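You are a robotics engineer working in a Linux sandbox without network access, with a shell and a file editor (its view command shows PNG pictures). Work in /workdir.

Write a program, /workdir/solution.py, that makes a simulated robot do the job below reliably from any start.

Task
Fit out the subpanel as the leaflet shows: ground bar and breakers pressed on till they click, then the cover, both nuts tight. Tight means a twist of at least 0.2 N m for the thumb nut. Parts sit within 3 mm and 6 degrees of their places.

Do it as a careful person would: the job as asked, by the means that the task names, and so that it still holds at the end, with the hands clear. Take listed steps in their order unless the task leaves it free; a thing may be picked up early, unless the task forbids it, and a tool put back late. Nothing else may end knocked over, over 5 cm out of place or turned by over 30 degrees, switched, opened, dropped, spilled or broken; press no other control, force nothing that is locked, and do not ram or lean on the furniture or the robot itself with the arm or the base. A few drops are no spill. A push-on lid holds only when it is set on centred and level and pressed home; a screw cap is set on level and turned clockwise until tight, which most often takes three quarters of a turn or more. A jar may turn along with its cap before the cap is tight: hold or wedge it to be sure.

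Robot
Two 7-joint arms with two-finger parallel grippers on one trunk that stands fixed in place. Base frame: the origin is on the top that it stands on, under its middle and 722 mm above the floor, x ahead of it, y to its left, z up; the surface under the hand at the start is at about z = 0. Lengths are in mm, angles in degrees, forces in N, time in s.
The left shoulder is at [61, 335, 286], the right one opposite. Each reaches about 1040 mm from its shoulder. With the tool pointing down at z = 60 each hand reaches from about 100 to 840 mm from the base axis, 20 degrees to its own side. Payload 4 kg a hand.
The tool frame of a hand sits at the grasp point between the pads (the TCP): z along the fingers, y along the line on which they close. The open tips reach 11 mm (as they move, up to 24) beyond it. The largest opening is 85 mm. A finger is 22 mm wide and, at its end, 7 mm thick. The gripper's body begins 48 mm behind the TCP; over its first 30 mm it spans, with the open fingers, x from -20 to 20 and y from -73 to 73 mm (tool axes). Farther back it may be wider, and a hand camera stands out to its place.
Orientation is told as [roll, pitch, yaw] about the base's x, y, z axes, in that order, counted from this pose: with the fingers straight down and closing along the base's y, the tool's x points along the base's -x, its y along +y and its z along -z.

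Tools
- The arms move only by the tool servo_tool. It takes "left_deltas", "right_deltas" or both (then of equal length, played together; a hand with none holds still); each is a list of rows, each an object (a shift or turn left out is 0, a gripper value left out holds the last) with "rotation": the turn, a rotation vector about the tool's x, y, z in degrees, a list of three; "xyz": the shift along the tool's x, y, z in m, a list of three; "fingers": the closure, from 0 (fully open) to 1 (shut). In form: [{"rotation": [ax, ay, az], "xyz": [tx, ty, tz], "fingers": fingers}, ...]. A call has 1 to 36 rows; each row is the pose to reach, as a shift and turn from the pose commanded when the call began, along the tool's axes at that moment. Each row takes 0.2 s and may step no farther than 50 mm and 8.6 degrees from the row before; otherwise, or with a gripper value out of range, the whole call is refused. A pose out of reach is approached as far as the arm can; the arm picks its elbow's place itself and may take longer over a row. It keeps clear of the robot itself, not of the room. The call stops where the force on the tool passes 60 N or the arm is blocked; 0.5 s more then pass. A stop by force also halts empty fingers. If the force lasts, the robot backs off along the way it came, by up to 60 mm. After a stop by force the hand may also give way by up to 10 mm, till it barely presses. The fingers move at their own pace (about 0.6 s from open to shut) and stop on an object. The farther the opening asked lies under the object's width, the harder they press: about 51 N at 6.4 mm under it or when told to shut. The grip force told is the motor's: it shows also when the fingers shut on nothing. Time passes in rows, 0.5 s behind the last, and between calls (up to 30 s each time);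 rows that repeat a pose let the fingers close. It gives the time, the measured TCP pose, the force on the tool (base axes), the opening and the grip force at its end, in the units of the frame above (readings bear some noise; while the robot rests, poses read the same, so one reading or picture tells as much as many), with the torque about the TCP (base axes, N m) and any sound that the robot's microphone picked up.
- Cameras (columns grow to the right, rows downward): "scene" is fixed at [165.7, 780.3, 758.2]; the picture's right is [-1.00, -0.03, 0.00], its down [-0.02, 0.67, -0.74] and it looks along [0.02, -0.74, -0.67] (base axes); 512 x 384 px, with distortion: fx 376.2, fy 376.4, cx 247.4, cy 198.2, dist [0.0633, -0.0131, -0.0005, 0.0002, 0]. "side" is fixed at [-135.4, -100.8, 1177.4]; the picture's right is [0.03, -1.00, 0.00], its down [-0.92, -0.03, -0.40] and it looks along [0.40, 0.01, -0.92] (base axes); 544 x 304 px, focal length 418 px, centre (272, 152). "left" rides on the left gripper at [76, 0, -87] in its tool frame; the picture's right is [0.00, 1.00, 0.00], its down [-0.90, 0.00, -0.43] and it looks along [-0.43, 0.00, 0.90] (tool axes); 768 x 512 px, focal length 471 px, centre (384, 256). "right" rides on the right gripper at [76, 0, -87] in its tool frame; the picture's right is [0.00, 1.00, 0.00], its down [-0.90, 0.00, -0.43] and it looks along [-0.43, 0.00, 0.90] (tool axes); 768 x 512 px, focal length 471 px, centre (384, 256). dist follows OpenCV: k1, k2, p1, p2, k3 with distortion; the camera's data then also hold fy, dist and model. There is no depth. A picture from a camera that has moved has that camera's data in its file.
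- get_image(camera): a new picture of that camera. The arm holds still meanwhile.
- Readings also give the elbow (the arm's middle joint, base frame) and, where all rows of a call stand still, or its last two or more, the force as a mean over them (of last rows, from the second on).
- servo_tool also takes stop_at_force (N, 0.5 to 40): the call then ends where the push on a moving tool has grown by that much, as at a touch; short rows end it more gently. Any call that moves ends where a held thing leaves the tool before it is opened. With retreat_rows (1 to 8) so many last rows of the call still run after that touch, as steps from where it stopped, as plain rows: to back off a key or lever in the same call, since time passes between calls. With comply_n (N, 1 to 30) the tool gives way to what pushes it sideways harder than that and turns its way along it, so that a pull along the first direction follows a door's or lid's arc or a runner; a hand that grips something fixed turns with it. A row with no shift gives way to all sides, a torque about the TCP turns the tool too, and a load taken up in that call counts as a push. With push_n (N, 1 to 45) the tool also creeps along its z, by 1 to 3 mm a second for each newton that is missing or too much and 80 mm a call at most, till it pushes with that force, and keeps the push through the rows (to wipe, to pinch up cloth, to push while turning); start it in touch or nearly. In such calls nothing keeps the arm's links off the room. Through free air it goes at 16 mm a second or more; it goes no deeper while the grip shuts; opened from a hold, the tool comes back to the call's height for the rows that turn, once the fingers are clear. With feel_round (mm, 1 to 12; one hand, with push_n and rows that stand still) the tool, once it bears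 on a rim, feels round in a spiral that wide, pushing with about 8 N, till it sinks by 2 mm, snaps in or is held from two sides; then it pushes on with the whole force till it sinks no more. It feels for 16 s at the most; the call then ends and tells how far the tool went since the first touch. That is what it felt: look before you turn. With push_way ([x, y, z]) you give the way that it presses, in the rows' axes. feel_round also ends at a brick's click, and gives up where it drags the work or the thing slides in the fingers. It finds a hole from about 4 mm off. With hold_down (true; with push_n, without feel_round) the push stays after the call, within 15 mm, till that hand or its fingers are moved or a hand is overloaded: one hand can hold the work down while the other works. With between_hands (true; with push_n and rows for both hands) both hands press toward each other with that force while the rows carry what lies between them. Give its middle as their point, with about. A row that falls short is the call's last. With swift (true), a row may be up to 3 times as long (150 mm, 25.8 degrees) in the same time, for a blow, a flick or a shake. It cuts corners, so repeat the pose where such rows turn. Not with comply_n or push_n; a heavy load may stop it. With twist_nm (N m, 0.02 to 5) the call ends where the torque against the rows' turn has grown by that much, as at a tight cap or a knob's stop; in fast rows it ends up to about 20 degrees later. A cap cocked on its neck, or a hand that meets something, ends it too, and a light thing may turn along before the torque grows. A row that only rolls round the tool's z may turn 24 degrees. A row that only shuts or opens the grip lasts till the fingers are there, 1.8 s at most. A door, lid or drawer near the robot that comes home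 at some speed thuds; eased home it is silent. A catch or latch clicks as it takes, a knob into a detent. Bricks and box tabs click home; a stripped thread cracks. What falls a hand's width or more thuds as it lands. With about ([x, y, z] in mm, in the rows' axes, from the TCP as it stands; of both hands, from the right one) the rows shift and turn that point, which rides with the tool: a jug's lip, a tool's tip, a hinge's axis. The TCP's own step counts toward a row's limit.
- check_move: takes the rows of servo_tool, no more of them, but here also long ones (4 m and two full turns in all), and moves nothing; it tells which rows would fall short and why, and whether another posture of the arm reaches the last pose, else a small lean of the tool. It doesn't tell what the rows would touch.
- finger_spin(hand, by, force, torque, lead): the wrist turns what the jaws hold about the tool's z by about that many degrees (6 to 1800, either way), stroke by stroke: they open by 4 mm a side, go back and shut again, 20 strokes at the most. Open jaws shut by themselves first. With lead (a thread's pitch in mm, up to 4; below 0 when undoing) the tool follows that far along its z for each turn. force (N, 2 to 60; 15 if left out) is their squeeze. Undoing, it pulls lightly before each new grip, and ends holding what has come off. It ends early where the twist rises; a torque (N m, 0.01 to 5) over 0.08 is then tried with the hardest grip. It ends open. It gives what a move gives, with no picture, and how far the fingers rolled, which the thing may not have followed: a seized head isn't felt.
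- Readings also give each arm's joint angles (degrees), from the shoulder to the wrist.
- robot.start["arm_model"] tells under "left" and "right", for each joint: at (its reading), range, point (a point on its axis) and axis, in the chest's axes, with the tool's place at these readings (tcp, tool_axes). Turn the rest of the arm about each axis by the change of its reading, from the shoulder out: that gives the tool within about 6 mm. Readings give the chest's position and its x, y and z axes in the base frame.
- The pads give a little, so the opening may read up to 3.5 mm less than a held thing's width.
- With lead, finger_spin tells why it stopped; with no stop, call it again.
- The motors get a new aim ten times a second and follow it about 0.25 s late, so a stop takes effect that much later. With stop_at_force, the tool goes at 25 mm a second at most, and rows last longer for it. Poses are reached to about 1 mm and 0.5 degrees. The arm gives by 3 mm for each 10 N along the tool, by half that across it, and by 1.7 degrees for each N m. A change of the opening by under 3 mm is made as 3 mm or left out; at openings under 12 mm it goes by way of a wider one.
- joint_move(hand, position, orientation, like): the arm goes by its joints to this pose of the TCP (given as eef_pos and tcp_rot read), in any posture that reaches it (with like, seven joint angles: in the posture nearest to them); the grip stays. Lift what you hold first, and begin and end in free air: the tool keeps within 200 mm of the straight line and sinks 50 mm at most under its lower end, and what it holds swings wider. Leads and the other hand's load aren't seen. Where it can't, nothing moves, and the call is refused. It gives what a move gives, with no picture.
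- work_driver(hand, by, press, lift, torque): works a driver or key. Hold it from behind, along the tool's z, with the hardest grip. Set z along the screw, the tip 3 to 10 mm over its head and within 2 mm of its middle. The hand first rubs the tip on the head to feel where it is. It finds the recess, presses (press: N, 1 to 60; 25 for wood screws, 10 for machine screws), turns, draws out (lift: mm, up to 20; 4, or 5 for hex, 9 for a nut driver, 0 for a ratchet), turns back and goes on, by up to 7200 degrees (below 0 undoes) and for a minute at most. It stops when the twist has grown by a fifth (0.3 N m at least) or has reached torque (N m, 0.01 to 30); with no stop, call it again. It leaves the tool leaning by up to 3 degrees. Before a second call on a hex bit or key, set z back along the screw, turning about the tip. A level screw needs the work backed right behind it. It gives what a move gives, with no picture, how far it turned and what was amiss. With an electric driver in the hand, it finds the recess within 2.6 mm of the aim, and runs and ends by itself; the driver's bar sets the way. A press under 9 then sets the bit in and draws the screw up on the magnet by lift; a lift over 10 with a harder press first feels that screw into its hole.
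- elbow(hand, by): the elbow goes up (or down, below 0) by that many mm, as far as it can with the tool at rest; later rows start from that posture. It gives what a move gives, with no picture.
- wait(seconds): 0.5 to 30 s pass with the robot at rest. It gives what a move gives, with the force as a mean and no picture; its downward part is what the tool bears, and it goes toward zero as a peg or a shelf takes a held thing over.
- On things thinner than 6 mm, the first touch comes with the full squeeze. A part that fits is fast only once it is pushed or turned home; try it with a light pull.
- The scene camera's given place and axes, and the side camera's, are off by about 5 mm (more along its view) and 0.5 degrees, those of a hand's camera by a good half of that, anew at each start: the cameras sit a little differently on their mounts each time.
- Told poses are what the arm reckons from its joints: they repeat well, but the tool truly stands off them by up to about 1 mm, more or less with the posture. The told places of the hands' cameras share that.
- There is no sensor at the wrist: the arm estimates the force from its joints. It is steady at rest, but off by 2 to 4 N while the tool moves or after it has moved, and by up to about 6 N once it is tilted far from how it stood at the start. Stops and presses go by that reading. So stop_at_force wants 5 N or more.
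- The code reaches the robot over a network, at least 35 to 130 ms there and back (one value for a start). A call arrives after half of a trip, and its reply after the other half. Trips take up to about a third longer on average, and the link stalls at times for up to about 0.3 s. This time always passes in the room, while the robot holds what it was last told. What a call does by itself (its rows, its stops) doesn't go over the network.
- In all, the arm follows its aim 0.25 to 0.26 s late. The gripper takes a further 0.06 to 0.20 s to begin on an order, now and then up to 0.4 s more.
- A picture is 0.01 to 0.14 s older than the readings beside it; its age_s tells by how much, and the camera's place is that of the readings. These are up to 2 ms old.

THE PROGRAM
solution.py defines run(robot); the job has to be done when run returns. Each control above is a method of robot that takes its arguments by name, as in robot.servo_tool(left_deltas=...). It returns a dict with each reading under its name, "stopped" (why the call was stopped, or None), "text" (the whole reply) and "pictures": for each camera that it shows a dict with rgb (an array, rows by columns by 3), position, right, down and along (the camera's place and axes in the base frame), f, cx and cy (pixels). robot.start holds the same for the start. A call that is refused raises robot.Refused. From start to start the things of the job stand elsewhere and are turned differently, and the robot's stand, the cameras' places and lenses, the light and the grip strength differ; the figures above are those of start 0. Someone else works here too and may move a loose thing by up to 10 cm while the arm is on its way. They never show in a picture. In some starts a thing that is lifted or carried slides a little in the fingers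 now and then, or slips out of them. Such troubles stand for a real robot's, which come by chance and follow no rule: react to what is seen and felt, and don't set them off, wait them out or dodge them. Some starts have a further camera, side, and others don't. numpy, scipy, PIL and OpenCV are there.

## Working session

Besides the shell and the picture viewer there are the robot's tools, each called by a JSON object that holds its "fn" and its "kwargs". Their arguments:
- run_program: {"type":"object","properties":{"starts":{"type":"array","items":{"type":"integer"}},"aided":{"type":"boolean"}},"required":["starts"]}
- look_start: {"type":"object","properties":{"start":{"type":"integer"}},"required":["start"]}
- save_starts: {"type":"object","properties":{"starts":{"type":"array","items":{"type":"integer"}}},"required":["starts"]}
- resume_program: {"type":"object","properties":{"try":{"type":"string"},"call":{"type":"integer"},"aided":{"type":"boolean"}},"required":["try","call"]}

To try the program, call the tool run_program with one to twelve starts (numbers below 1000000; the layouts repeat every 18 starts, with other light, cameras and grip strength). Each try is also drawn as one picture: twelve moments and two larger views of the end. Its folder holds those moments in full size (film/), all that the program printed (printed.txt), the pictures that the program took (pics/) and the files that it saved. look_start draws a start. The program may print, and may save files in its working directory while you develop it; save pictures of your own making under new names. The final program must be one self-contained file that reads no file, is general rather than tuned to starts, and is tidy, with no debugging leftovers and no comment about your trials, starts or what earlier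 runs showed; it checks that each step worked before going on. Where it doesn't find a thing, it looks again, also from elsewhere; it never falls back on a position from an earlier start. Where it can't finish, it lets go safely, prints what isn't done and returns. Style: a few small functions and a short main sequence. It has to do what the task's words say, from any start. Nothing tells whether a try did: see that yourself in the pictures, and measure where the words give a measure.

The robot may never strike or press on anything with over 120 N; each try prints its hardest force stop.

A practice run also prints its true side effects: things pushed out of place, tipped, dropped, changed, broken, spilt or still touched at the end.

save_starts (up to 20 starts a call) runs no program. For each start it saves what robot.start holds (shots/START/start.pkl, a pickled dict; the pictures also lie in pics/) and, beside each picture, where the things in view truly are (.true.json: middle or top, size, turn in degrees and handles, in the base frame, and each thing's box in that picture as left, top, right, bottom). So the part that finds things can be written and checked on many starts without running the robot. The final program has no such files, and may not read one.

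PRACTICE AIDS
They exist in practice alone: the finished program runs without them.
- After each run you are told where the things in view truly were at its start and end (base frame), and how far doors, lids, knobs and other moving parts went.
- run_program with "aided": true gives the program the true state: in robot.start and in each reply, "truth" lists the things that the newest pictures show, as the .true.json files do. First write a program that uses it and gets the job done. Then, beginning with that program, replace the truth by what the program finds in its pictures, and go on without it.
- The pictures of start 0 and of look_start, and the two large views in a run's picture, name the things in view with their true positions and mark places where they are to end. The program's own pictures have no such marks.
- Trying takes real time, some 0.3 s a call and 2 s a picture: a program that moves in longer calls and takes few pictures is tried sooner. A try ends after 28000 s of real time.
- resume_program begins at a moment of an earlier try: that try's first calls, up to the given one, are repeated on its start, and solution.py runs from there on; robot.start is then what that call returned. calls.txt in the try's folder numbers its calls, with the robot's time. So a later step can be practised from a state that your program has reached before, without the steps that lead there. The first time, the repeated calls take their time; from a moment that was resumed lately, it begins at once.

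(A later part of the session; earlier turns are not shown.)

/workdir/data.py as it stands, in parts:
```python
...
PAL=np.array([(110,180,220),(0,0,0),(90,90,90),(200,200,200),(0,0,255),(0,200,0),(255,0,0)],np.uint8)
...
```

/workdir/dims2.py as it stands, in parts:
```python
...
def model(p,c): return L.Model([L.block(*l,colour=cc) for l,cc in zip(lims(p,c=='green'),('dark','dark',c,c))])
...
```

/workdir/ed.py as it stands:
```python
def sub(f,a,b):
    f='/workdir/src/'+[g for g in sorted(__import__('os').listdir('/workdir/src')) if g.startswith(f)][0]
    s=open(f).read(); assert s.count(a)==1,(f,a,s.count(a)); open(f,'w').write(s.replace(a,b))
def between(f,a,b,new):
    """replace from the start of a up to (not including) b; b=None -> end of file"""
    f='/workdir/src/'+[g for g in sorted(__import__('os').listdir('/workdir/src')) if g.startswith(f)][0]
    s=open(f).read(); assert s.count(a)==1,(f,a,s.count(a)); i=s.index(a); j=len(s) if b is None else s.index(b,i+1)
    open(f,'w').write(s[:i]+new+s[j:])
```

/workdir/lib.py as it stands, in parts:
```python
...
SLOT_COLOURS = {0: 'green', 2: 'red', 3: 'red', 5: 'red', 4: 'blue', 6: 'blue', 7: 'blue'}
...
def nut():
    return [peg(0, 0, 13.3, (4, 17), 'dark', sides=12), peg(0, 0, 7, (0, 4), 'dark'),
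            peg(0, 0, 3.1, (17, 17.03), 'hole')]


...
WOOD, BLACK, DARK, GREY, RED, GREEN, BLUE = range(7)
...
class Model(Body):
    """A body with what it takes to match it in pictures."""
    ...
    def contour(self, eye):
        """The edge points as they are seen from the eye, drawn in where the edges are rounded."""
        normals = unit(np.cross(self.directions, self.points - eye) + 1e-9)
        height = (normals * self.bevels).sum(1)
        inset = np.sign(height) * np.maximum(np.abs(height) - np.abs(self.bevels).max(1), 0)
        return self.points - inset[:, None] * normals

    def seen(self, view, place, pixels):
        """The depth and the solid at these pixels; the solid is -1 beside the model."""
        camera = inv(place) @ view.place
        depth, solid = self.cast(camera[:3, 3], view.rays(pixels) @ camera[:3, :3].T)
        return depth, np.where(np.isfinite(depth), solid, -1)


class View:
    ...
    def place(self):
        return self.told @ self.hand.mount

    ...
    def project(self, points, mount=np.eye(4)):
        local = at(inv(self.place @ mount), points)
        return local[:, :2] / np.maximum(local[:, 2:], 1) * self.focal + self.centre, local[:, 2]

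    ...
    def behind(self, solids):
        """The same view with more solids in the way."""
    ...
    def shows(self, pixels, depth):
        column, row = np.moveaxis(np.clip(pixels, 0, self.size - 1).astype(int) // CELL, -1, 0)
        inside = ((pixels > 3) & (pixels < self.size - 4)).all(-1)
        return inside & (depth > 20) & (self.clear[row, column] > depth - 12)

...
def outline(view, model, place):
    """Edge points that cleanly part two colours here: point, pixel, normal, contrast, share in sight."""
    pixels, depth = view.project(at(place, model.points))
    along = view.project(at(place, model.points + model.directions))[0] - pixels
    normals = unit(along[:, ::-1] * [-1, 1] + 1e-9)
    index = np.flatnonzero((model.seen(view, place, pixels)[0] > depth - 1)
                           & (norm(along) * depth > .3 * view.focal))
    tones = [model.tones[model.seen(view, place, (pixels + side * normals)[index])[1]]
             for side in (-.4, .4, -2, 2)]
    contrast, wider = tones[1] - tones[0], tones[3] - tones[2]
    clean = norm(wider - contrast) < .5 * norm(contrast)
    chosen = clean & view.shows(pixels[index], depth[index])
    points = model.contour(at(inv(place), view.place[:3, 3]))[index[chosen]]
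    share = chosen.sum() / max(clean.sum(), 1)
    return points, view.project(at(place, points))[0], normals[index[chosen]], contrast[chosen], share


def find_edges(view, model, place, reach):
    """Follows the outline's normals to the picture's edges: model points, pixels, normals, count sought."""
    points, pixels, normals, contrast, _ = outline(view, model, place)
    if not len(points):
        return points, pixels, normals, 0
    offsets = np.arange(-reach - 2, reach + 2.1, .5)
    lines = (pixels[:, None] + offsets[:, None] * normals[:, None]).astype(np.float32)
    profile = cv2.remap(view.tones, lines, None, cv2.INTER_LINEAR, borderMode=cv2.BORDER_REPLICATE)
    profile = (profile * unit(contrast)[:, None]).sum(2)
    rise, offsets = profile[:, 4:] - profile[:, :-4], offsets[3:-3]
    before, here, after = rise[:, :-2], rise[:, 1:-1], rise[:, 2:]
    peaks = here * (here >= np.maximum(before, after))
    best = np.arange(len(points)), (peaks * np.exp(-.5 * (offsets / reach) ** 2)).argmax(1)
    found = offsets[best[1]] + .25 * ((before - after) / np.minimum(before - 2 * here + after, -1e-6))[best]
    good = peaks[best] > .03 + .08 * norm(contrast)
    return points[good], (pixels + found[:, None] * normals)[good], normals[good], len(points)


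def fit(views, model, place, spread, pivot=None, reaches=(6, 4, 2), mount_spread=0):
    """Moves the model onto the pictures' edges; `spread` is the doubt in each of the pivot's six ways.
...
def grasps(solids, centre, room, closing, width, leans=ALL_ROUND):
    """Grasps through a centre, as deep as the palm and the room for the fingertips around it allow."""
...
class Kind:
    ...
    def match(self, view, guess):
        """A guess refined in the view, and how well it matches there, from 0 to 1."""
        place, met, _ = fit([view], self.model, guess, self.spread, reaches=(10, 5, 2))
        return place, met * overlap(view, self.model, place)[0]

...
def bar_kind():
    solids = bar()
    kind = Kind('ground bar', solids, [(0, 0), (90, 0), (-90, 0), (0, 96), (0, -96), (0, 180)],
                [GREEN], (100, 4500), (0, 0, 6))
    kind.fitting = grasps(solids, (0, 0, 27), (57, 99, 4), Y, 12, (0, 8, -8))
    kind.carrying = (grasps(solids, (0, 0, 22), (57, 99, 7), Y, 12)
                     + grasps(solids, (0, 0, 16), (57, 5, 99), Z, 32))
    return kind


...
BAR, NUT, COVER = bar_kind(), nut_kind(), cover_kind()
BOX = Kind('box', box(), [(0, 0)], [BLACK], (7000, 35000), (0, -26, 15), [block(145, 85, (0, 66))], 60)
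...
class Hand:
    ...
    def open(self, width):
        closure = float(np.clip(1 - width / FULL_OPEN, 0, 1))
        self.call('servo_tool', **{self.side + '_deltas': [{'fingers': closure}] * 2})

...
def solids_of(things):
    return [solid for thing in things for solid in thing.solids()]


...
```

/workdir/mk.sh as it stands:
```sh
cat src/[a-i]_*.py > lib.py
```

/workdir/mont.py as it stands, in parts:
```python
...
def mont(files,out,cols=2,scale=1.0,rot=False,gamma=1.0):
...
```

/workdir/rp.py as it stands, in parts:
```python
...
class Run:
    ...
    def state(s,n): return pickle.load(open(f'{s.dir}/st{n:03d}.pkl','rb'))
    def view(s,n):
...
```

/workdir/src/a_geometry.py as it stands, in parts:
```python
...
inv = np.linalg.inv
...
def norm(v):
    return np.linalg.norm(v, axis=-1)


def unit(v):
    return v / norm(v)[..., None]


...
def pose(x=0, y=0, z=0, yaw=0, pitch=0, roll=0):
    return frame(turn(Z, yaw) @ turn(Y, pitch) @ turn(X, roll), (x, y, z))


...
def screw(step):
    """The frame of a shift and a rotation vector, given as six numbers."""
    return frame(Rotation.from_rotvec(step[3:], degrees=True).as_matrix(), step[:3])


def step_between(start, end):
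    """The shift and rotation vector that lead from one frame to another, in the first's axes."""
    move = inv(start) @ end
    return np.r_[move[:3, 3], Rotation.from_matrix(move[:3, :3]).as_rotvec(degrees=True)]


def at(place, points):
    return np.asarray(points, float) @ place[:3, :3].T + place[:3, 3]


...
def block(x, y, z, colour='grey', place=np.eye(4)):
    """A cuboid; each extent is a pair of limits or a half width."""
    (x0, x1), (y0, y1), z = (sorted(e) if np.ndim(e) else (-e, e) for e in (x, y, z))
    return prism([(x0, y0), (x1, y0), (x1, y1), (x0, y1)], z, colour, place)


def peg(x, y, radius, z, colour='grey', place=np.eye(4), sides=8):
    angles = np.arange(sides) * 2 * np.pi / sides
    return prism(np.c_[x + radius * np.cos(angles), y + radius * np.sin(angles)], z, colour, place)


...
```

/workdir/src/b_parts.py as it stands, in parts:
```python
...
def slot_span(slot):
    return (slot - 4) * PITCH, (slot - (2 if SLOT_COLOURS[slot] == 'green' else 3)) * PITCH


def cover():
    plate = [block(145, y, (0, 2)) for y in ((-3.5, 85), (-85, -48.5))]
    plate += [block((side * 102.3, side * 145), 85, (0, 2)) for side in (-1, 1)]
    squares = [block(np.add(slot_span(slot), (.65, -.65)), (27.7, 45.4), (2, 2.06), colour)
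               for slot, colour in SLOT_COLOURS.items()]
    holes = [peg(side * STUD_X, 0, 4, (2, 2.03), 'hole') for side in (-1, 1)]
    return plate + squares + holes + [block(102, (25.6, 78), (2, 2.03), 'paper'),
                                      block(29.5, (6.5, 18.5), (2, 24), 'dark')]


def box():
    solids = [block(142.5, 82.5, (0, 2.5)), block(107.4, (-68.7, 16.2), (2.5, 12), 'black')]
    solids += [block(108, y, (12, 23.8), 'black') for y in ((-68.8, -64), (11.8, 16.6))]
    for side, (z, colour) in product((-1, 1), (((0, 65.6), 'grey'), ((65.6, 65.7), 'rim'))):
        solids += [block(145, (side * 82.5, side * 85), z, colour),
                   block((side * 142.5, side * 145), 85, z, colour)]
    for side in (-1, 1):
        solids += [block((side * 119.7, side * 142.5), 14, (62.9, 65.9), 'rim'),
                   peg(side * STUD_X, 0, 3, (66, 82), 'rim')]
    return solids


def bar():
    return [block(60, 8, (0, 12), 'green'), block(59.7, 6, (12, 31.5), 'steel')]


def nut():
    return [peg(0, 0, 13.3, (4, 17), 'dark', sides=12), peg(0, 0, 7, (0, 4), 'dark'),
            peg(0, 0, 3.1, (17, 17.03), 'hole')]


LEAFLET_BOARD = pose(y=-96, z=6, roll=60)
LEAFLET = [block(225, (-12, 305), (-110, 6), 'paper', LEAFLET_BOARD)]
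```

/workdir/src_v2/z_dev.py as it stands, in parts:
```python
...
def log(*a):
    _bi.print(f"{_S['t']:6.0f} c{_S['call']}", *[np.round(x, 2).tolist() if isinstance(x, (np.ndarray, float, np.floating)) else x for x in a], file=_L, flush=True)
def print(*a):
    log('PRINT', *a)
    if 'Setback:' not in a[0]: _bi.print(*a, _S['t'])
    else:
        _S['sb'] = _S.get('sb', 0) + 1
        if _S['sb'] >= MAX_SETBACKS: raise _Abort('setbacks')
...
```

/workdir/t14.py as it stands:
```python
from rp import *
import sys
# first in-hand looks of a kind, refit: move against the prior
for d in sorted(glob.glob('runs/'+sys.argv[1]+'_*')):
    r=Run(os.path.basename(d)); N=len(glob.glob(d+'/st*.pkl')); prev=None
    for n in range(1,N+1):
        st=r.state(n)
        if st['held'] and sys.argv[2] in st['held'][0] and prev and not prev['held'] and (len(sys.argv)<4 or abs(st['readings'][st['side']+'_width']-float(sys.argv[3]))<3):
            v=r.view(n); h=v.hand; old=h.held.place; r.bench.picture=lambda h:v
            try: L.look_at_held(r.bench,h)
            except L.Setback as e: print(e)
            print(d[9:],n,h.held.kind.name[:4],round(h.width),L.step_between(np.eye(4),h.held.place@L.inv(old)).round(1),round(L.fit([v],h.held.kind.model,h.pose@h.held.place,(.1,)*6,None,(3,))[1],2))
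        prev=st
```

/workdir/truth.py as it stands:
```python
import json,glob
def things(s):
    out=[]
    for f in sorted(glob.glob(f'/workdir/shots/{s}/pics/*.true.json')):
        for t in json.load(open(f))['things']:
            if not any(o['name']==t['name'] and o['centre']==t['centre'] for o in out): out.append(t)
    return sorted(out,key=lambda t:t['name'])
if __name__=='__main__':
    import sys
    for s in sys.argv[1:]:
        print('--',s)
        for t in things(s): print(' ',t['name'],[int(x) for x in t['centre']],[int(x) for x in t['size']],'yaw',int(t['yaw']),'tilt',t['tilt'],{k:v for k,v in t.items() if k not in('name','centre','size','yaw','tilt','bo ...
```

View /workdir/v/m.png

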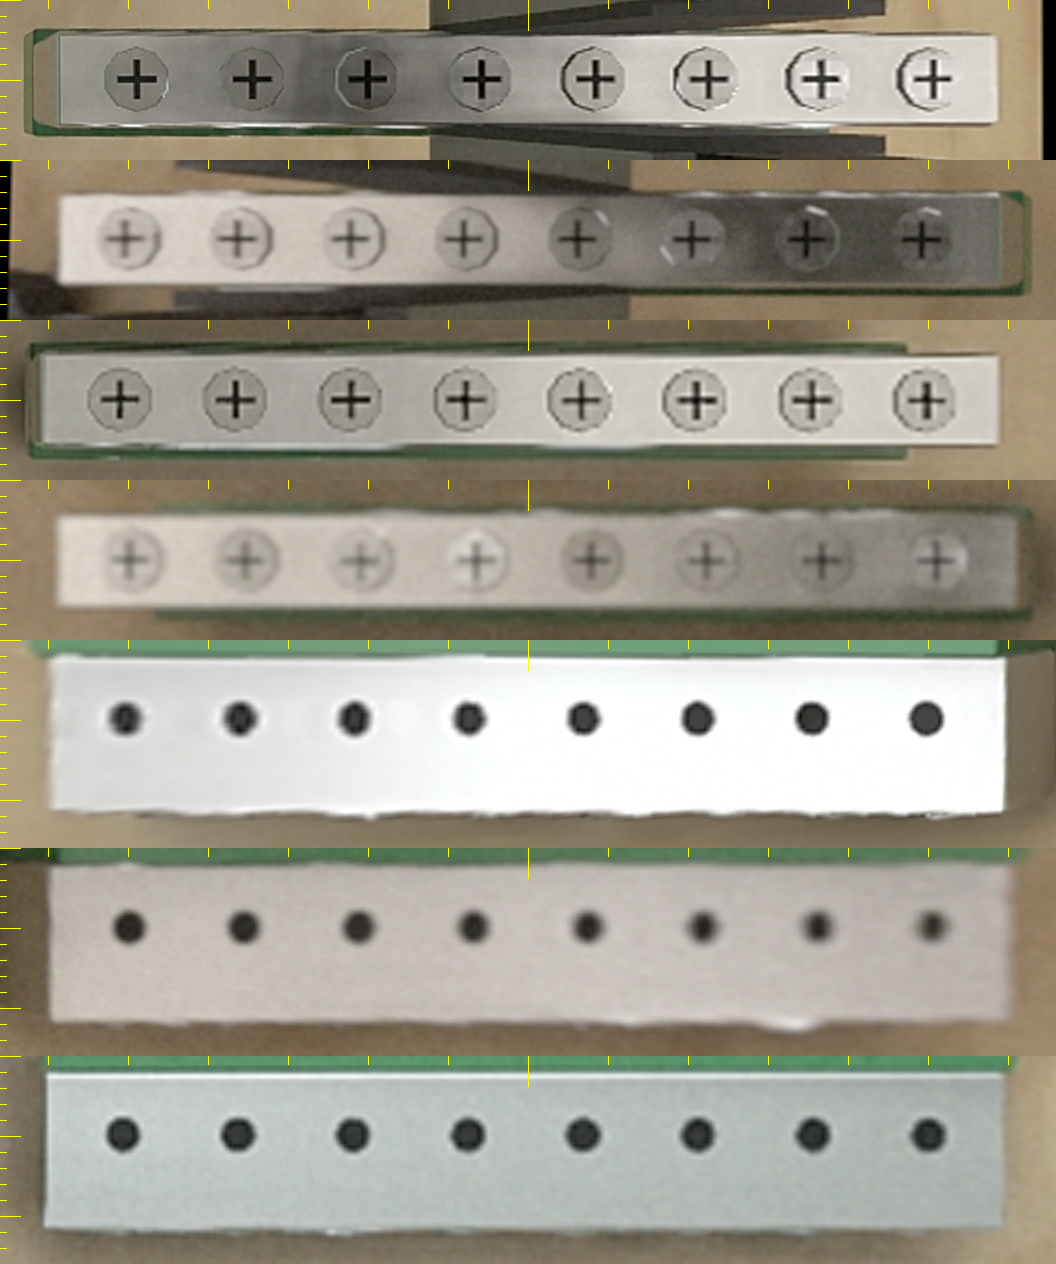

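```bash
cd /workdir; cat > e.py <<'E'
from ed import *
between('b','def bar():','def nut():','''def bar():
    solids = [block(60, 8, (0, 12), 'green'), block(60, 6, (12, 32), 'steel')]
    for x in np.linspace(-50, 50, 8):
        solids += [block(*arms, (32, 32.2), 'hole', pose(x)) for arms in ((2.4, .45), (.45, 2.4))]
        solids.append(peg(x, 20, 2.2, (-6.05, 6.05), 'hole', pose(roll=90)))
    return solids


''')
sub('d','''    contrast, wider = tones[1] - tones[0], tones[3] - tones[2]
    clean = norm(wider - contrast) < .5 * norm(contrast)
''','''    contrast, wider = tones[1] - tones[0], tones[3] - tones[2]
    clean = norm(wider - contrast) < .5 * norm(contrast)
    contrast[np.isin(model.colours[solids[:2]], ('steel', 'wood')).all(0)] = 0      # a mirror: any contrast
''')
sub('d','''    tones = [model.tones[model.seen(view, place, (pixels + side * normals)[index])[1]]
             for side in (-.4, .4, -2, 2)]
''','''    solids = np.array([model.seen(view, place, (pixels + side * normals)[index])[1] for side in (-.4, .4, -1.6, 1.6)])
    tones = model.tones[solids]
''')
sub('d','''    profile = (profile * unit(contrast)[:, None]).sum(2)
    rise, offsets = profile[:, 4:] - profile[:, :-4], offsets[3:-3]
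''','''    rise, offsets = profile[:, 4:] - profile[:, :-4], offsets[3:-3]
    rise = np.where(contrast.any(1)[:, None], (rise * unit(contrast + 1e-9)[:, None]).sum(2), norm(rise))
''')
sub('e',"[GREEN], (100, 4500), (0, 0, 6))","[GREEN], (100, 4500), (0, 0, 6), solids[:2])")
sub('e','''    kind.fitting = grasps(solids, (0, 0, 27), (57, 99, 4), Y, 12, (0, 8, -8))
    kind.carrying = (grasps(solids, (0, 0, 22), (57, 99, 7), Y, 12)
                     + grasps(solids, (0, 0, 16), (57, 5, 99), Z, 32))''','''    kind.fitting = grasps(kind.hull, (0, 0, 27), (57, 99, 4), Y, 12, (0, 8, -8))
    kind.carrying = (grasps(kind.hull, (0, 0, 22), (57, 99, 7), Y, 12)
                     + grasps(kind.hull, (0, 0, 16), (57, 5, 99), Z, 32))''')
E
python3 e.py; sh mk.sh; grep -n "^import\|^from" ed.py
cat > dims3.py <<'E'
"""generic shape fit: groups = [(views, [place per view], tool or None)]"""
from rp import *
from scipy.spatial import cKDTree
def shape_fit(build,p0,names,groups,sig,reaches=(6,4,3,2,2),rnd=None):
    p=np.array(p0,float); p0=p.copy(); X=[np.zeros(len(g['W'])) for g in groups]
    for reach in reaches:
        M=L.Model(build(p)); Ms=[L.Model(build(p+d*1e-4)) for d in np.eye(len(p))]
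        J=np.array([(m.points-M.points)/1e-4 if len(m.points)==len(M.points) else 0*M.points for m in Ms]); pb=p.copy(); E=[]
        for g,x in zip(groups,X):
            e=[]
            for v,P in zip(g['views'],g['poses'](x)):
                pts,px,nn,_=L.find_edges(v,M,P,reach); i=cKDTree(M.contour(L.at(L.inv(P),v.place[:3,3]))).query(pts)[1] if len(pts) else np.zeros(0,int); e.append((pts,J[:,i],px,nn))
            E.append(e)
        def res(g,x,e,p): return np.concatenate([((v.project(L.at(P,pts+np.tensordot(p-pb,j,1)))[0]-px)*nn).sum(1) for v,P,(pts,j,px,nn) in zip(g['views'],g['poses'](x),e)])
        sf=reach/3; rob=lambda r:sf*np.sign(r)*np.sqrt(np.log1p((r/sf)**2))
        for k in range(3):
            A=np.diag(1/np.array(sig,float)**2); b=-A@(p-p0); keep=[]
            for g,x,e in zip(groups,X,E):
                f=lambda x,p:np.r_[rob(res(g,x,e,p)),2*rob(x*g['W']/2)]; r=f(x,p)
                Jx=np.array([(f(x+d*1e-3,p)-r)/1e-3 for d in np.eye(len(x))]).T; Jp=np.array([(f(x,p+d*1e-3)-r)/1e-3 for d in np.eye(len(p))]).T
                H=np.linalg.inv(Jx.T@Jx+np.eye(len(x))*.1); B=Jp.T@Jx; A+=Jp.T@Jp-B@H@B.T; b+=-Jp.T@r+B@H@Jx.T@r; keep.append((H,B,Jx.T@r))
            dp=np.linalg.solve(A,b)*.7; p=p+dp
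            for x,(H,B,gr) in zip(X,keep): x-=H@(.7*gr+B.T@dp)
        R=np.concatenate([res(g,x,e,p) for g,x,e in zip(groups,X,E)])
    print('mad',np.median(np.abs(R)).round(3),len(R),dict(zip(names.split(),p.round(2).tolist()))); return p,X
def pairs(word,runs='013'):
    out=[]
    for d in sorted(glob.glob(f'runs/{runs}_*')):
        r=Run(os.path.basename(d)); N=len(glob.glob(d+'/st*.pkl')); prev=None
        for n in range(1,N+1):
            st=r.state(n)
            if st['held'] and word in st['held'][0] and prev and not prev['held']:
                v=r.view(n); h=v.hand; P=h.pose@h.held.place; k=h.held.kind; T=h.pose; v.hand=type('H',(),dict(mount=h.mount))()
                u=r.view(n-1); cand=[t for t in r.bench.loose if t.kind is k]
                if cand:
                    t=min(cand,key=lambda t:L.norm((t.middle-L.at(P,k.model.middle))[:2])); Q,sc=k.match(u,t.place)
                    u=u.behind(L.solids_of(o for o in r.bench.loose+r.bench.fixed if o is not t)); u.hand=v.hand
                    def poses(x,Q=Q,P=P,T=T,k=k):
                        piv=L.pose(*L.at(Q,k.model.middle)); m=piv@L.screw(np.r_[x[0],x[1],x[9],x[10],x[11],x[2]])@L.inv(piv); return m@Q,T@L.screw(x[3:9])@L.inv(T)@m@P
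                    free=.1 if k is L.COVER else 30
                    out.append(dict(name=f'{d[9:]}:{n}',views=[u,v],poses=poses,W=np.array([.1,.1,.1,1/.5,1/1.5,1/.7,1/1.5,1/.7,1/1.5,free,free,free])*4))
            prev=st
    return out
if __name__=='__main__':
    def bar(p):
        s=[L.block(p[0],p[1],(p[11],p[2]),'green'),L.block(p[3],p[4],(p[2],p[5]),'steel')]
        for x in np.linspace(-p[6],p[6],8):
            s+=[L.block(*a,(p[5],p[7]),'hole',L.pose(x)) for a in((2.4,p[8]),(p[8],2.4))]; s.append(L.peg(x,p[9],p[10],(-p[4]-.05,p[4]+.05),'hole',L.pose(roll=90)))
        return s
    G=[g for g in pairs('bar') if g['name'] not in('start8:28',)]
    p,X=shape_fit(bar,[60,8,12,60,6,32,50,32.3,.45,20,2.2,0.01],'gx gy gz sx sy sz px cz cw hz hr z0',G,[.3]*12)
    for g,x in zip(G,X): print(g['name'],x[:9].round(1))
E
python3 dims3.py; python3 t14.py 013 bar
```

```text
mad 0.273 4164 {'gx': 60.5, 'gy': 8.08, 'gz': 12.15, 'sx': 60.5, 'sy': 5.96, 'sz': 32.02, 'px': 50.3, 'cz': 32.81, 'cw': 0.4, 'hz': 19.85, 'hr': 2.3, 'z0': -0.22}
start0:20 [ 0.1 -0.   0.1  0.7  0.5  0.1  0.1 -0.2 -0. ]
start0:23 [-0.4 -0.  -0.1  1.1  0.1 -0.2  0.  -0.1  0. ]
start12:20 [-0.1 -0.1 -0.   0.1  0.5 -0.8  0.4 -0.1 -1.2]
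start12:23 [ 0.  -0.   0.1 -0.  -0.  -0.3 -0.3  0.  -0. ]
start12:26 [ 0.2 -0.   0.3  0.1 -0.1  0.3 -0.2 -0.   0. ]
start12:29 [ 0.1 -0.   0.2  0.1 -0.1  0.  -0.1  0.1  0.1]
start12:56 [ 0.1 -0.  -0.   0.  -0.2 -0.1 -0.7  0.  -0. ]
start3:20 [ 0.1 -0.2  0.1 -0.1 -1.1 -0.  -1.8 -0.   2.1]
start3:23 [-0.2  0.  -0.   0.1 -0.6  0.2 -0.2 -0.   0.1]
start3:26 [ 0.1  0.   0.   0.6 -0.8 -0.1 -0.1  0.1 -0.2]
start8:20 [ 0.1  0.1 -0.   0.8 -0.2 -0.9  0.   0.  -0.5]
start8:25 [-0.1 -0.1  0.1  0.   0.9  0.8  0.5 -0.1  0.1]
start0 20 grou 32 [ 1.1 -1.6 -3.6 -2.5 -0.1  4. ] 0.92
start0 23 grou 12 [ 1.4  0.  -1.4  0.   0.1  0.1] 0.72
start12 20 grou 32 [ 0.6  0.6 -1.5  0.9 -0.  -1.4] 0.9
start12 23 grou 12 [ 1.2 -0.1 -1.7 -0.4 -0.5 -0.2] 0.88
start12 26 grou 12 [ 1.2 -0.2 -0.8 -0.3 -0.4 -0.2] 0.93
start12 29 grou 12 [ 1.8 -0.3 -1.7 -0.3 -0.6 -0.1] 0.93
start12 56 grou 12 [ 0.6 -0.3 -1.3 -0.8  0.2 -0. ] 0.92
start3 20 grou 32 [ 0.2 -1.1 -0.6 -1.7 -0.   2.1] 0.95
start3 23 grou 12 [ 1.1 -0.5 -0.9 -0.1 -0.4  0.1] 0.94
start3 26 grou 12 [ 1.3 -0.8 -1.5 -0.2  0.3 -0.2] 0.92
start8 20 grou 32 [ 1.6 -0.2 -1.9  0.1 -0.3 -0.5] 0.91
start8 25 grou 12 [ 1.   0.9 -0.3  0.5 -0.5  0.1] 0.91
start8 28 grou 12 [ 2.2  1.  -1.4  0.4 -0.5 -0. ] 0.69
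```

```bash
cd /workdir; cat > e.py <<'E'
from ed import *
between('b','def bar():','def nut():','''def bar():
    solids = [block(60.4, 8, (0, 12), 'green'), block(60.4, 6, (12, 32), 'steel')]
    for x in np.linspace(-50.3, 50.3, 8):
        solids += [block(*arms, (32.6, 32.8), 'hole', pose(x)) for arms in ((2.4, .42), (.42, 2.4))]
        solids.append(peg(x, 19.9, 2.3, (-6.05, 6.05), 'hole', pose(roll=90)))
    return solids


''')
E
python3 e.py; sh mk.sh; grep -h "END cpu" runs/013_*/log.txt | tr '\n' ';'
cat > t16.py <<'E'
from rp import *
import sys,mont
ims=[]
for a in sys.argv[1:]:
    run,n=a.split(':'); r=Run(run); v=r.view(int(n)); h=v.hand
    if h.held: P=h.pose@h.held.place
    else: P=min([t for t in r.bench.loose if t.kind is L.NUT],key=lambda t:L.norm(t.middle-h.pose[:3,3])).place
    c,dep=v.project(L.at(P,[[0,0,10]])); s=dep[0]/471*11; M=np.array([[s,0,200-s*c[0,0]],[0,s,200-s*c[0,1]]])
    im=cv2.warpAffine(v.rgb[...,::-1],M,(400,400),flags=cv2.INTER_CUBIC); im=(255*(im/255.)**.5).astype(np.uint8)
    for p in L.outline(v,L.NUT.model,P)[1]: cv2.circle(im,tuple(np.round(M@np.r_[p,1]).astype(int)),1,(255,0,255),-1)
    ims.append(im)
mont.mont(ims,'v/m.png',4)
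E
python3 t16.py 013_start38:24 013_start38:25 013_start38:32 013_start38:33 013_start41:22 013_start41:23 013_start41:34 013_start41:46
```

```text
   272 c143 END cpu 66.4;  1100 c550 END cpu 131.64;  1100 c552 END cpu 107.22;  1102 c504 END cpu 150.13;   708 c379 END cpu 84.81;   794 c296 END cpu 162.97;   544 c277 END cpu 199.17;   190 c88 END cpu 43.46;  1102 c505 END cpu 144.13;  1100 c531 END cpu 108.22;
```

View /workdir/v/m.png

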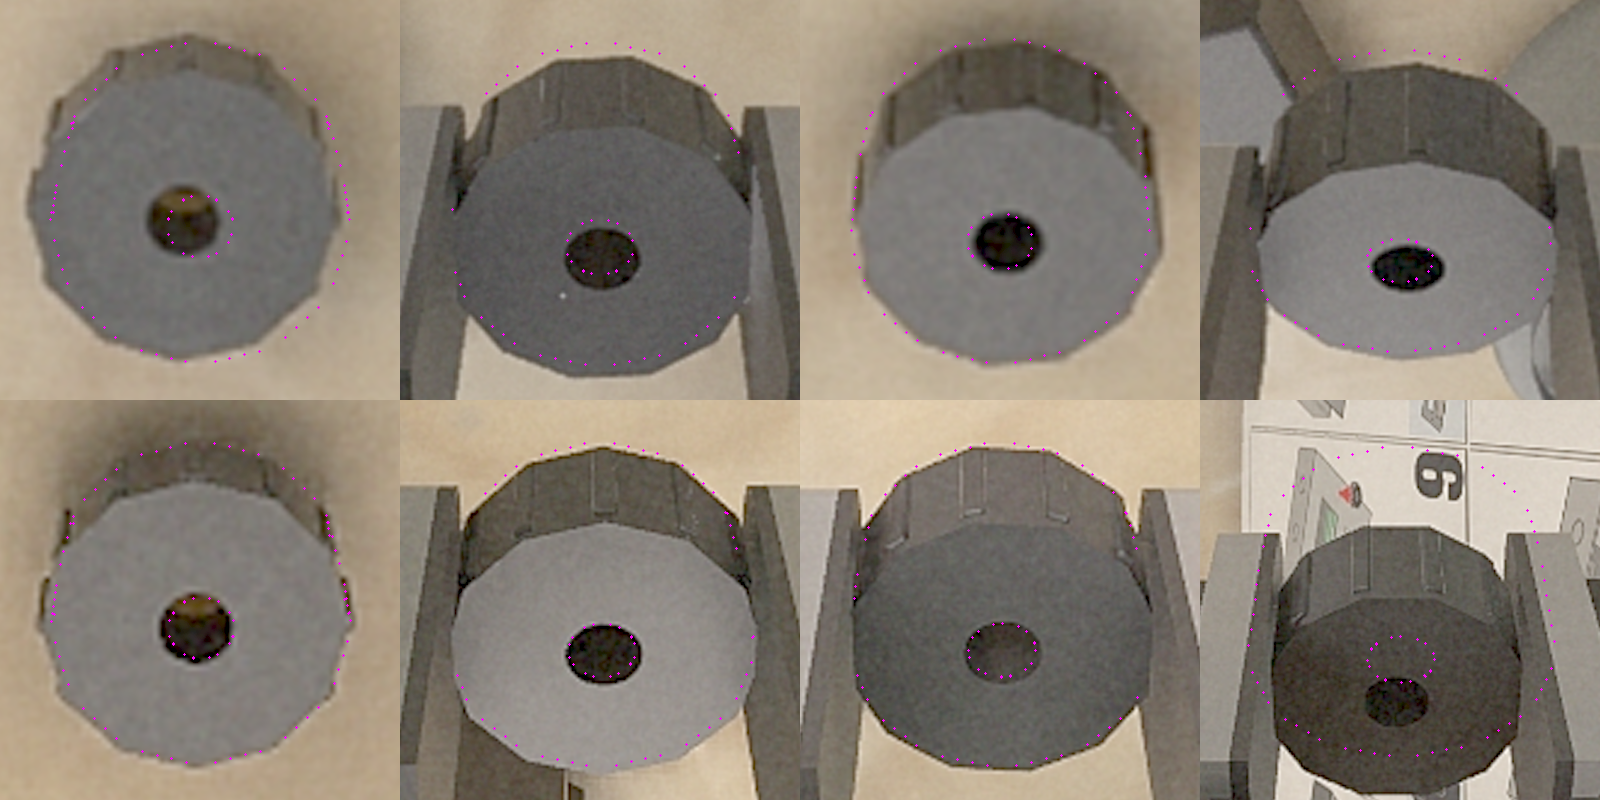

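```bash
cd /workdir; grep "PLAN\|HELD\|PRINT\|LOWER\|finge\|pic\|seen" runs/013_start41/log.txt | sed 's/, / /g; s/  */ /g; s/\.0 / /g' | awk '/pic/{p=$4;next}{print p,$0}' | cut -c1-150 | sed -n '/^1[89] .*PLAN/,$p' | head -70
```

```text
18  168 c81 PLAN cover right w12 lean 2/0 cost 62 [309.8 -499.8 13.5 0.4 -2.4 -176.7] -> SEAT [300.5 -179.9 66.6 0.1 0.1 -90.0] cpu 0
19  205 c85 seen cove 0.74 d3.6;
20  216 c90 HELD cove met 0.82 moved [-0.9 -0.5 0.4 -0.4 0.1 0.2]
21  221 c93 HELD cove met 0.76 moved [0.4 -0.1 6.5 0.2 -0 -0.0]
21  230 c100 LOWER cove gap 0.73 off [0.3 -0.1 0.8 -0.1 -0 0.1]
21  233 c103 PLAN thumb nut right w26 lean 0/0 cost 68 [291.7 160.7 -0 0 0 -6.1] -> SEAT [300.5 -50.7 68.8 0.1 0.1 -90.0] cpu 0
22  238 c106 seen 15 A 0.50 d3.1; 15 A 0.70 d1.0; thum 0.58 d0.5; 15 A 0.57 d1.6;
23  250 c111 HELD thum met 0.66 moved [0.9 -0.1 -0.9 -1 -2.7 0.4]
24  255 c114 HELD thum met 0.62 moved [3.4 -0.6 -3.5 -0.9 -4.9 1.2]
24  264 c121 LOWER thum gap 9.86 off [0.2 -0 9.9 -0 -0 0.0]
25  265 c123 HELD thum met 0.62 moved [2.9 0.4 -2.7 0.9 -4 -0.8]
25  272 c129 LOWER thum gap 13.21 off [0.9 0.2 13.2 0.2 0.1 0.1]
26  273 c131 HELD thum met 0.68 moved [-2.1 0.1 4 0.8 1.5 0.4]
26  278 c134 LOWER thum gap 8.43 off [-0.3 0.1 8.4 -0.1 0.1 -0.0]
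27  279 c136 HELD thum met 0.74 moved [-0.9 0.3 1.7 1 -0.5 1.4]
27  284 c139 LOWER thum gap 15.27 off [-0.3 -0.4 15.3 0.1 -0.2 -0.0]
28  285 c141 HELD thum met 0.7 moved [0.4 -0.4 -0.7 -1.2 -0.1 0.3]
28  293 c148 LOWER thum gap 8.34 off [0.7 -1.2 8.3 -0.4 0.1 -0.1]
29  294 c150 HELD thum met 0.64 moved [0.3 -0.6 0.5 -1.5 -1.2 0.5]
29  299 c153 LOWER thum gap 8.32 off [0.7 1.6 8.3 0.4 0.1 -0.1]
29  300 c154 PRINT Setback: the thumb nut does not go into its place.
29  300 c154 PLAN thumb nut right w26 lean 15/15 cost 270 [188.8 339.1 -0 0 0 -4.0] -> [0 180 0 0 0 0.0] cpu 1
30  308 c158 seen thum 0.73 d3.0;
31  319 c163 HELD thum met 0.82 moved [-0.9 -0.1 0.9 0.1 -0.9 0.2]
32  325 c167 HELD thum met 0.84 moved [1.3 0 -1.1 0.2 -1.5 -0.3]
32  334 c170 LOWER thum gap 0.5 off [-0.2 0.9 0.5 -0.1 0 0.2]
32  339 c173 PLAN thumb nut right w26 lean 0/0 cost 125 [0 180 0 0 0 0.0] -> SEAT [300.5 -50.7 68.8 0.1 0.1 -90.0] cpu 0
33  354 c181 seen thum 0.77 d1.1;
34  364 c186 HELD thum met 0.82 moved [1.6 0.1 -1.5 0.3 -2.8 -2.3]
35  372 c191 HELD thum met 0.58 moved [11.9 -0.7 -16.8 -0.7 10.1 -1.1]
35  376 c193 LOWER thum gap 39.51 off [0.5 -0 39.5 0 0 0.0]
36  377 c195 HELD thum met 0.6 moved [0.4 -0.5 0.4 -0.4 2.1 1.5]
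36  380 c197 LOWER thum gap 39.2 off [1.2 0 39.2 -0.1 -0.1 0.0]
37  381 c199 HELD thum met 0.59 moved [0.7 -0 0.1 -0.4 0.7 0.1]
37  384 c201 LOWER thum gap 38.55 off [-0.8 -0 38.6 -0 0.1 -0.0]
38  385 c203 HELD thum met 0.63 moved [-0.8 0.1 0 0.5 -1.1 0.3]
38  388 c205 LOWER thum gap 39.15 off [0.1 -0.1 39.2 -0.1 0.1 0.1]
39  389 c207 HELD thum met 0.59 moved [0.7 -0.1 -0.5 -0.4 0.8 0.4]
39  392 c209 LOWER thum gap 39.46 off [0.2 0.2 39.5 0.1 0.2 -0.2]
40  393 c211 HELD thum met 0.6 moved [-0.3 0.2 0.9 0.5 0.3 -0.2]
40  396 c213 LOWER thum gap 34.06 off [0.8 -0.9 34.1 -0 0.1 -0.2]
40  397 c214 PRINT Setback: the thumb nut does not go into its place.
41  401 c216 seen 15 A 0.80 d1.1; 20 A 0.86 d1.4; 20 A 0.79 d2.4; 15 A 0.69 d3.0;
42  414 c221 seen 15 A 0.56 d0.8;
43  426 c226 seen
44  439 c231 seen
45  447 c235 seen 20 A 0.63 d2.5; grou 0.81 d2.1; 20 A 0.76 d1.8; 20 A 0.83 d1.9; 15 A 0.67 d1.1; 15 A 0.50 d1.1; 15 A 0.79 d1.9;
46  459 c240 seen 20 A 0.62 d2.3; 15 A 0.60 d1.0;
47  464 c242 seen 40 A 0.67 d0.2; 15 A 0.73 d1.4;
48  471 c245 seen
49  474 c247 seen
50  484 c251 seen 20 A 0.62 d2.1; grou 0.89 d1.8; 15 A 0.44 d1.1; 20 A 0.80 d1.1;
51  492 c254 seen NEW thum 0.59 [ 203. -886. 13.];
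52  497 c256 seen
53  507 c261 seen grou 0.65 d4.5; 20 A 0.86 d1.7; 15 A 0.86 d3.9; 15 A 0.62 d2.9; 20 A 0.63 d1.2;
54  520 c265 seen 40 A 0.54 d3.2; 15 A 0.54 d3.4;
55  526 c268 seen grou 0.86 d4.9; 15 A 0.68 d4.3;
56  537 c273 seen
57  544 c277 seen
57  544 c277 PRINT Setback: no thumb nut can be reached.
57  544 c277 PRINT Setback: no thumb nut can be reached.
57  544 c277 PRINT Setback: no thumb nut can be reached.
57  544 c277 PRINT Setback: no thumb nut can be reached.
57  544 c277 PRINT Setback: no thumb nut can be reached.
57  544 c277 PRINT Setback: no thumb nut can be reached.
```

```bash
cd /workdir; cat > dims4.py <<'E'
from dims3 import *
G=[g for g in pairs('nut') if g['name'] not in('start41:43','start41:46','start41:51','start41:56')]
nut=lambda p:[L.peg(0,0,p[0],(p[1],p[2]),'dark',sides=20),L.peg(0,0,7,(0,p[1]),'dark'),L.peg(0,0,p[3],(p[2],p[2]+.03),'hole',sides=12)]
p,X=shape_fit(nut,[13.2,4,17,3.4],'r z0 z1 h',G,[1]*4)
for g,x in zip(G,X): print(g['name'],x[:9].round(1))
G=pairs('cover')
def cover(p):
    plate = [L.block(p[0], y, (0, 2)) for y in ((p[2], p[1]), (-p[1], p[3]))]
    plate += [L.block((side * p[4], side * p[0]), p[1], (0, 2)) for side in (-1, 1)]
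    squares = [L.block(np.add(L.slot_span(slot), (p[5], -p[5])), (p[6], p[7]), (2, 2.06), colour) for slot, colour in L.SLOT_COLOURS.items()]
    holes = [L.peg(side * p[8], 0, p[9], (2, 2.03), 'hole') for side in (-1, 1)]
    return plate + squares + holes + [L.block(102, (25.6, 78), (2, 2.03), 'paper'), L.block(p[10], (p[11], p[12]), (2, p[13]), 'dark')]
p,X=shape_fit(cover,[145,85,-3.5,-48.5,102.3,.65,27.7,45.4,129.2,4,29.5,6.5,18.5,24],'x y w0 w1 wx gap s0 s1 hx hr ax a0 a1 az',G,[.5]*14)
for g,x in zip(G,X): print(g['name'],x[:9].round(1))
E
python3 dims4.py
```

```text
mad 0.26 845 {'r': 13.4, 'z0': 5.98, 'z1': 17.81, 'h': 3.36}
start38:25 [ 0.1  0.4  1.  -0.9  0.  -0.1 -0.   0.  -0. ]
start38:33 [ 0.7 -0.1 -1.  -0.6  0.7  0.1 -0.2  0.1  0. ]
start41:23 [ 0.6 -0.  -0.5 -0.1  0.2 -0.3 -0.  -0.  -0. ]
start41:34 [-0.4  0.4  1.  -0.  -0.1 -0.1  0.1 -0.  -0. ]
mad 0.149 1920 {'x': 144.98, 'y': 85.07, 'w0': -3.61, 'w1': -48.93, 'wx': 102.53, 'gap': 1.15, 's0': 27.23, 's1': 45.55, 'hx': 128.34, 'hr': 4.1, 'ax': 29.35, 'a0': 6.0, 'a1': 17.12, 'az': 23.28}
start38:20 [ 0.4 -0.4 -0.   0.1 -0.1  0.2 -0.1  0.   0. ]
start41:20 [ 0.5 -0.3 -0.  -0.1  0.8  0.1  0.1 -0.1  0.1]
```

```bash
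cd /workdir; cat > dims5.py <<'E'
from dims3 import *
from itertools import product
G=[]
for d in sorted(glob.glob('runs/013_*'))[:int(sys.argv[1]) if len(sys.argv)>1 else 10]:
    r=Run(os.path.basename(d)); log=open(d+'/log.txt').read().split('\n'); last=0; pics=[]
    for l in log:
        if ' pic ' in l: pics.append(int(l.split()[3]))
        if 'CALIB' in l:
            side=l.split()[3]; k=int(l.split()[-1]); ns=pics[-k:]
            later=next((st for st in (r.state(n) for n in range(ns[-1]+1,len(glob.glob(d+'/st*'))+1)) if st['side']==side),None)
            if later is None or later['hbox'] is None: continue
            vs=[]
            for n in ns:
                v=r.view(n); v=v.behind(r.bench.leaflet); v.hand=type('H',(),dict(mount=later['mount']))(); del v.rgb,v.labels; vs.append(v)
            def poses(x,vs=vs,B=later['hbox']): return [v.place@L.inv(v.place@L.screw(x[6:]))@B@L.screw(x[:6]) for v in vs]
            G.append(dict(name=d[9:]+side,views=vs,poses=poses,W=1/np.array([3,3,.3,.05,.05,1,2,2,2,.2,.2,.2])))
block,peg=L.block,L.peg
def box(p):
    X,Y,t,H,bx,by0,by1,rz,rx,r0,r1,kx,ky,kz,sx,sr,sz,bz,kt=p
    s=[block(X-t,Y-t,(0,2.5)),block(bx,(by0,by1),(2.5,bz),'black')]
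    s+=[block(rx,y,(bz,rz),'black') for y in((r0,r0+4.8),(r1-4.8,r1))]
    for side,(z,c) in product((-1,1),(((0,H-.1),'grey'),((H-.1,H),'rim'))):
        s+=[block(X,(side*(Y-t),side*Y),z,c),block((side*(X-t),side*X),Y,z,c)]
    for side in(-1,1): s+=[block((side*kx,side*(X-t)),ky,(kz-kt,kz),'rim'),peg(side*sx,0,sr,(kz+.1,sz),'rim')]
    return s
p,X=shape_fit(box,[145,85,2.5,65.7,107.4,-68.7,16.2,23.8,108,-68.8,16.6,119.7,14,65.9,129.2,3,82,12,3],'X Y t H bx by0 by1 rz rx r0 r1 kx ky kz sx sr sz bz kt',G,[.5]*19,(3,2,2))
for g,x in zip(G,X): print(g['name'],x.round(2))
E
python3 dims5.py
```

```text
Traceback (most recent call last):
  File "/workdir/dims5.py", line 4, in <module>
    for d in sorted(glob.glob('runs/013_*'))[:int(sys.argv[1]) if len(sys.argv)>1 else 10]:
                                                                      ^^^
NameError: name 'sys' is not defined. Did you forget to import 'sys'?
```

```bash
cd /workdir; sed -i '1a import sys' dims5.py; time python3 dims5.py 8
```

```text
mad 0.195 34640 {'X': 144.79, 'Y': 84.86, 't': 2.51, 'H': 65.24, 'bx': 107.77, 'by0': -68.05, 'by1': 16.24, 'rz': 24.18, 'rx': 107.61, 'r0': -68.76, 'r1': 16.74, 'kx': 119.15, 'ky': 13.96, 'kz': 65.7, 'sx': 129.2, 'sr': 3.0, 'sz': 82.0, 'bz': 14.87, 'kt': 1.18}
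start0left [-0.02 -0.04  0.37 -0.01 -0.02  0.03 -0.31  0.16  0.56  0.04  0.05 -0.02]
start12left [ 0.01 -0.01 -0.1   0.01 -0.01  0.01 -0.25  0.26  0.96  0.07  0.03 -0.01]
start12right [ 0.03 -0.06  0.03 -0.04 -0.02 -0.02 -0.15  0.29  0.91  0.06  0.02  0.02]
start19left [-0.01 -0.06  0.21 -0.02 -0.01  0.02 -0.28  0.27  0.7   0.06  0.04 -0.01]
start19right [ 0.06 -0.03 -0.37  0.04 -0.01  0.02 -0.53  0.09  1.31  0.03  0.08 -0.01]
start28left [-0.03 -0.    0.22  0.07  0.02  0.08 -0.29  0.34  0.68  0.08  0.04 -0.06]
start28right [-0.05 -0.08 -0.03 -0.05  0.02  0.07 -0.36  0.4   1.    0.09  0.05 -0.07]
start3left [ 0.13 -0.01  0.   -0.01  0.    0.12 -0.56 -0.17  0.85  0.02  0.09 -0.11]
start3right [ 0.04 -0.02  0.41 -0.   -0.04 -0.01 -0.14  0.33  0.51  0.07  0.02  0.02]
start38left [ 0.04  0.    0.28  0.08 -0.08 -0.05 -0.08  0.35  0.63  0.06  0.    0.04]
start38right [ 0.03 -0.05 -0.06 -0.05 -0.01 -0.06 -0.    0.48  1.08  0.1  -0.    0.06]
start41left [-0.06 -0.08  0.63 -0.05  0.01  0.05 -0.34 -0.03  0.35  0.01  0.06 -0.04]
start41right [ 0.03 -0.03  0.26  0.01 -0.01 -0.   -0.22  0.16  0.72  0.04  0.04  0.01]
real	0m14.465s
user	0m21.965s
sys	0m0.620s
```

```bash
cd /workdir; cat > e.py <<'E'
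from ed import *
sub('b',"block(107.4, (-68.7, 16.2), (2.5, 12), 'black')","block(107.8, (-68.3, 16.3), (2.5, 15), 'black')")
sub('b',"block(108, y, (12, 23.8), 'black') for y in ((-68.8, -64), (11.8, 16.6))","block(107.8, y, (15, 24.2), 'black') for y in ((-68.8, -64), (11.9, 16.7))")
sub('b',"block((side * 119.7, side * 142.5), 14, (62.9, 65.9), 'rim')","block((side * 119.3, side * 142.5), 14, (64, 66), 'rim')")
between('b','def nut():','LEAFLET_BOARD =','''def nut():
    return [peg(0, 0, 13.35, (6, 18), 'dark', sides=16), peg(0, 0, 7, (0, 6), 'dark'),
            peg(0, 0, 3.4, (18, 18.03), 'hole', sides=12)]


''')
sub('b',"np.add(slot_span(slot), (.65, -.65)), (27.7, 45.4)","np.add(slot_span(slot), (1, -1)), (27.4, 45.5)")
sub('b',"((-3.5, 85), (-85, -48.5))","((-3.5, 85), (-85, -48.8))")
sub('b',"(side * 102.3, side * 145)","(side * 102.5, side * 145)")
sub('b',"block(29.5, (6.5, 18.5), (2, 24), 'dark')","block(29.6, (6, 17.6), (2, 23.6), 'dark')")
E
python3 e.py; sh mk.sh; cat > dims6.py <<'E'
exec(open('dims5.py').read().split('block,peg=')[0])
A=[]
for g in G:
    B0=g['poses'](np.zeros(12))[0]; m0=g['views'][0].hand.mount
    B,met,m=L.fit(g['views'],L.BOX.model,B0,(5,5,.3,.05,.05,1),None,(4,2,2),(3,3,3,.3,.3,.3))
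    A.append(np.r_[L.step_between(np.eye(4),m0),L.step_between(np.eye(4),m),L.step_between(B0,B)[[0,1,2,5]],met])
A=np.array(A); print(A.mean(0).round(2)); print(A.std(0).round(2))
E
python3 dims6.py
```

```text
[ 0.4   0.4   0.58  0.02 -0.03  0.05 -0.1  -0.06  0.07 -0.01  0.02 -0.02  0.   -0.   -0.02  0.02  0.97]
[1.91 1.77 2.57 0.2  0.21 0.2  0.13 0.1  0.31 0.02 0.02 0.03 0.04 0.02 0.3  0.03 0.03]
```

```bash
cd /workdir; cat > t17.py <<'E'
from rp import *
import sys,mont
from data import labimg
r=Run(sys.argv[1]); ims=[]; got=[]
for n in range(int(sys.argv[2]),int(sys.argv[3])):
    st=r.state(n); v=r.view(n); c,d=v.project(L.at(r.bench.box,L.BOX.model.corners))
    m=v.shows(c,d-60).mean()
    if m>.6: got.append((d.mean(),n,v,c))
for d,n,v,c in sorted(got,key=lambda g:g[0])[:3]:
    lo=np.clip(c.min(0)-10,0,[700,450]).astype(int); hi=(c.max(0)+10).astype(int); print(n,d)
    for im in ((255*(v.rgb[...,::-1]/255.)**.7).astype(np.uint8),PAL[v.labels]):
        im=im[lo[1]:hi[1],lo[0]:hi[0]]; f=560/max(im.shape[:2]); ims.append(cv2.resize(im,None,fx=f,fy=f,interpolation=cv2.INTER_CUBIC))
mont.mont(ims[::2]+ims[1::2],'v/m.png',len(ims)//2)
E
ls runs/013_start28/st*.pkl | wc -l; python3 t17.py 013_start28 39 80
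```

```text
85
39 347.0015427819688
42 347.15509116955513
40 347.1718053507468
```

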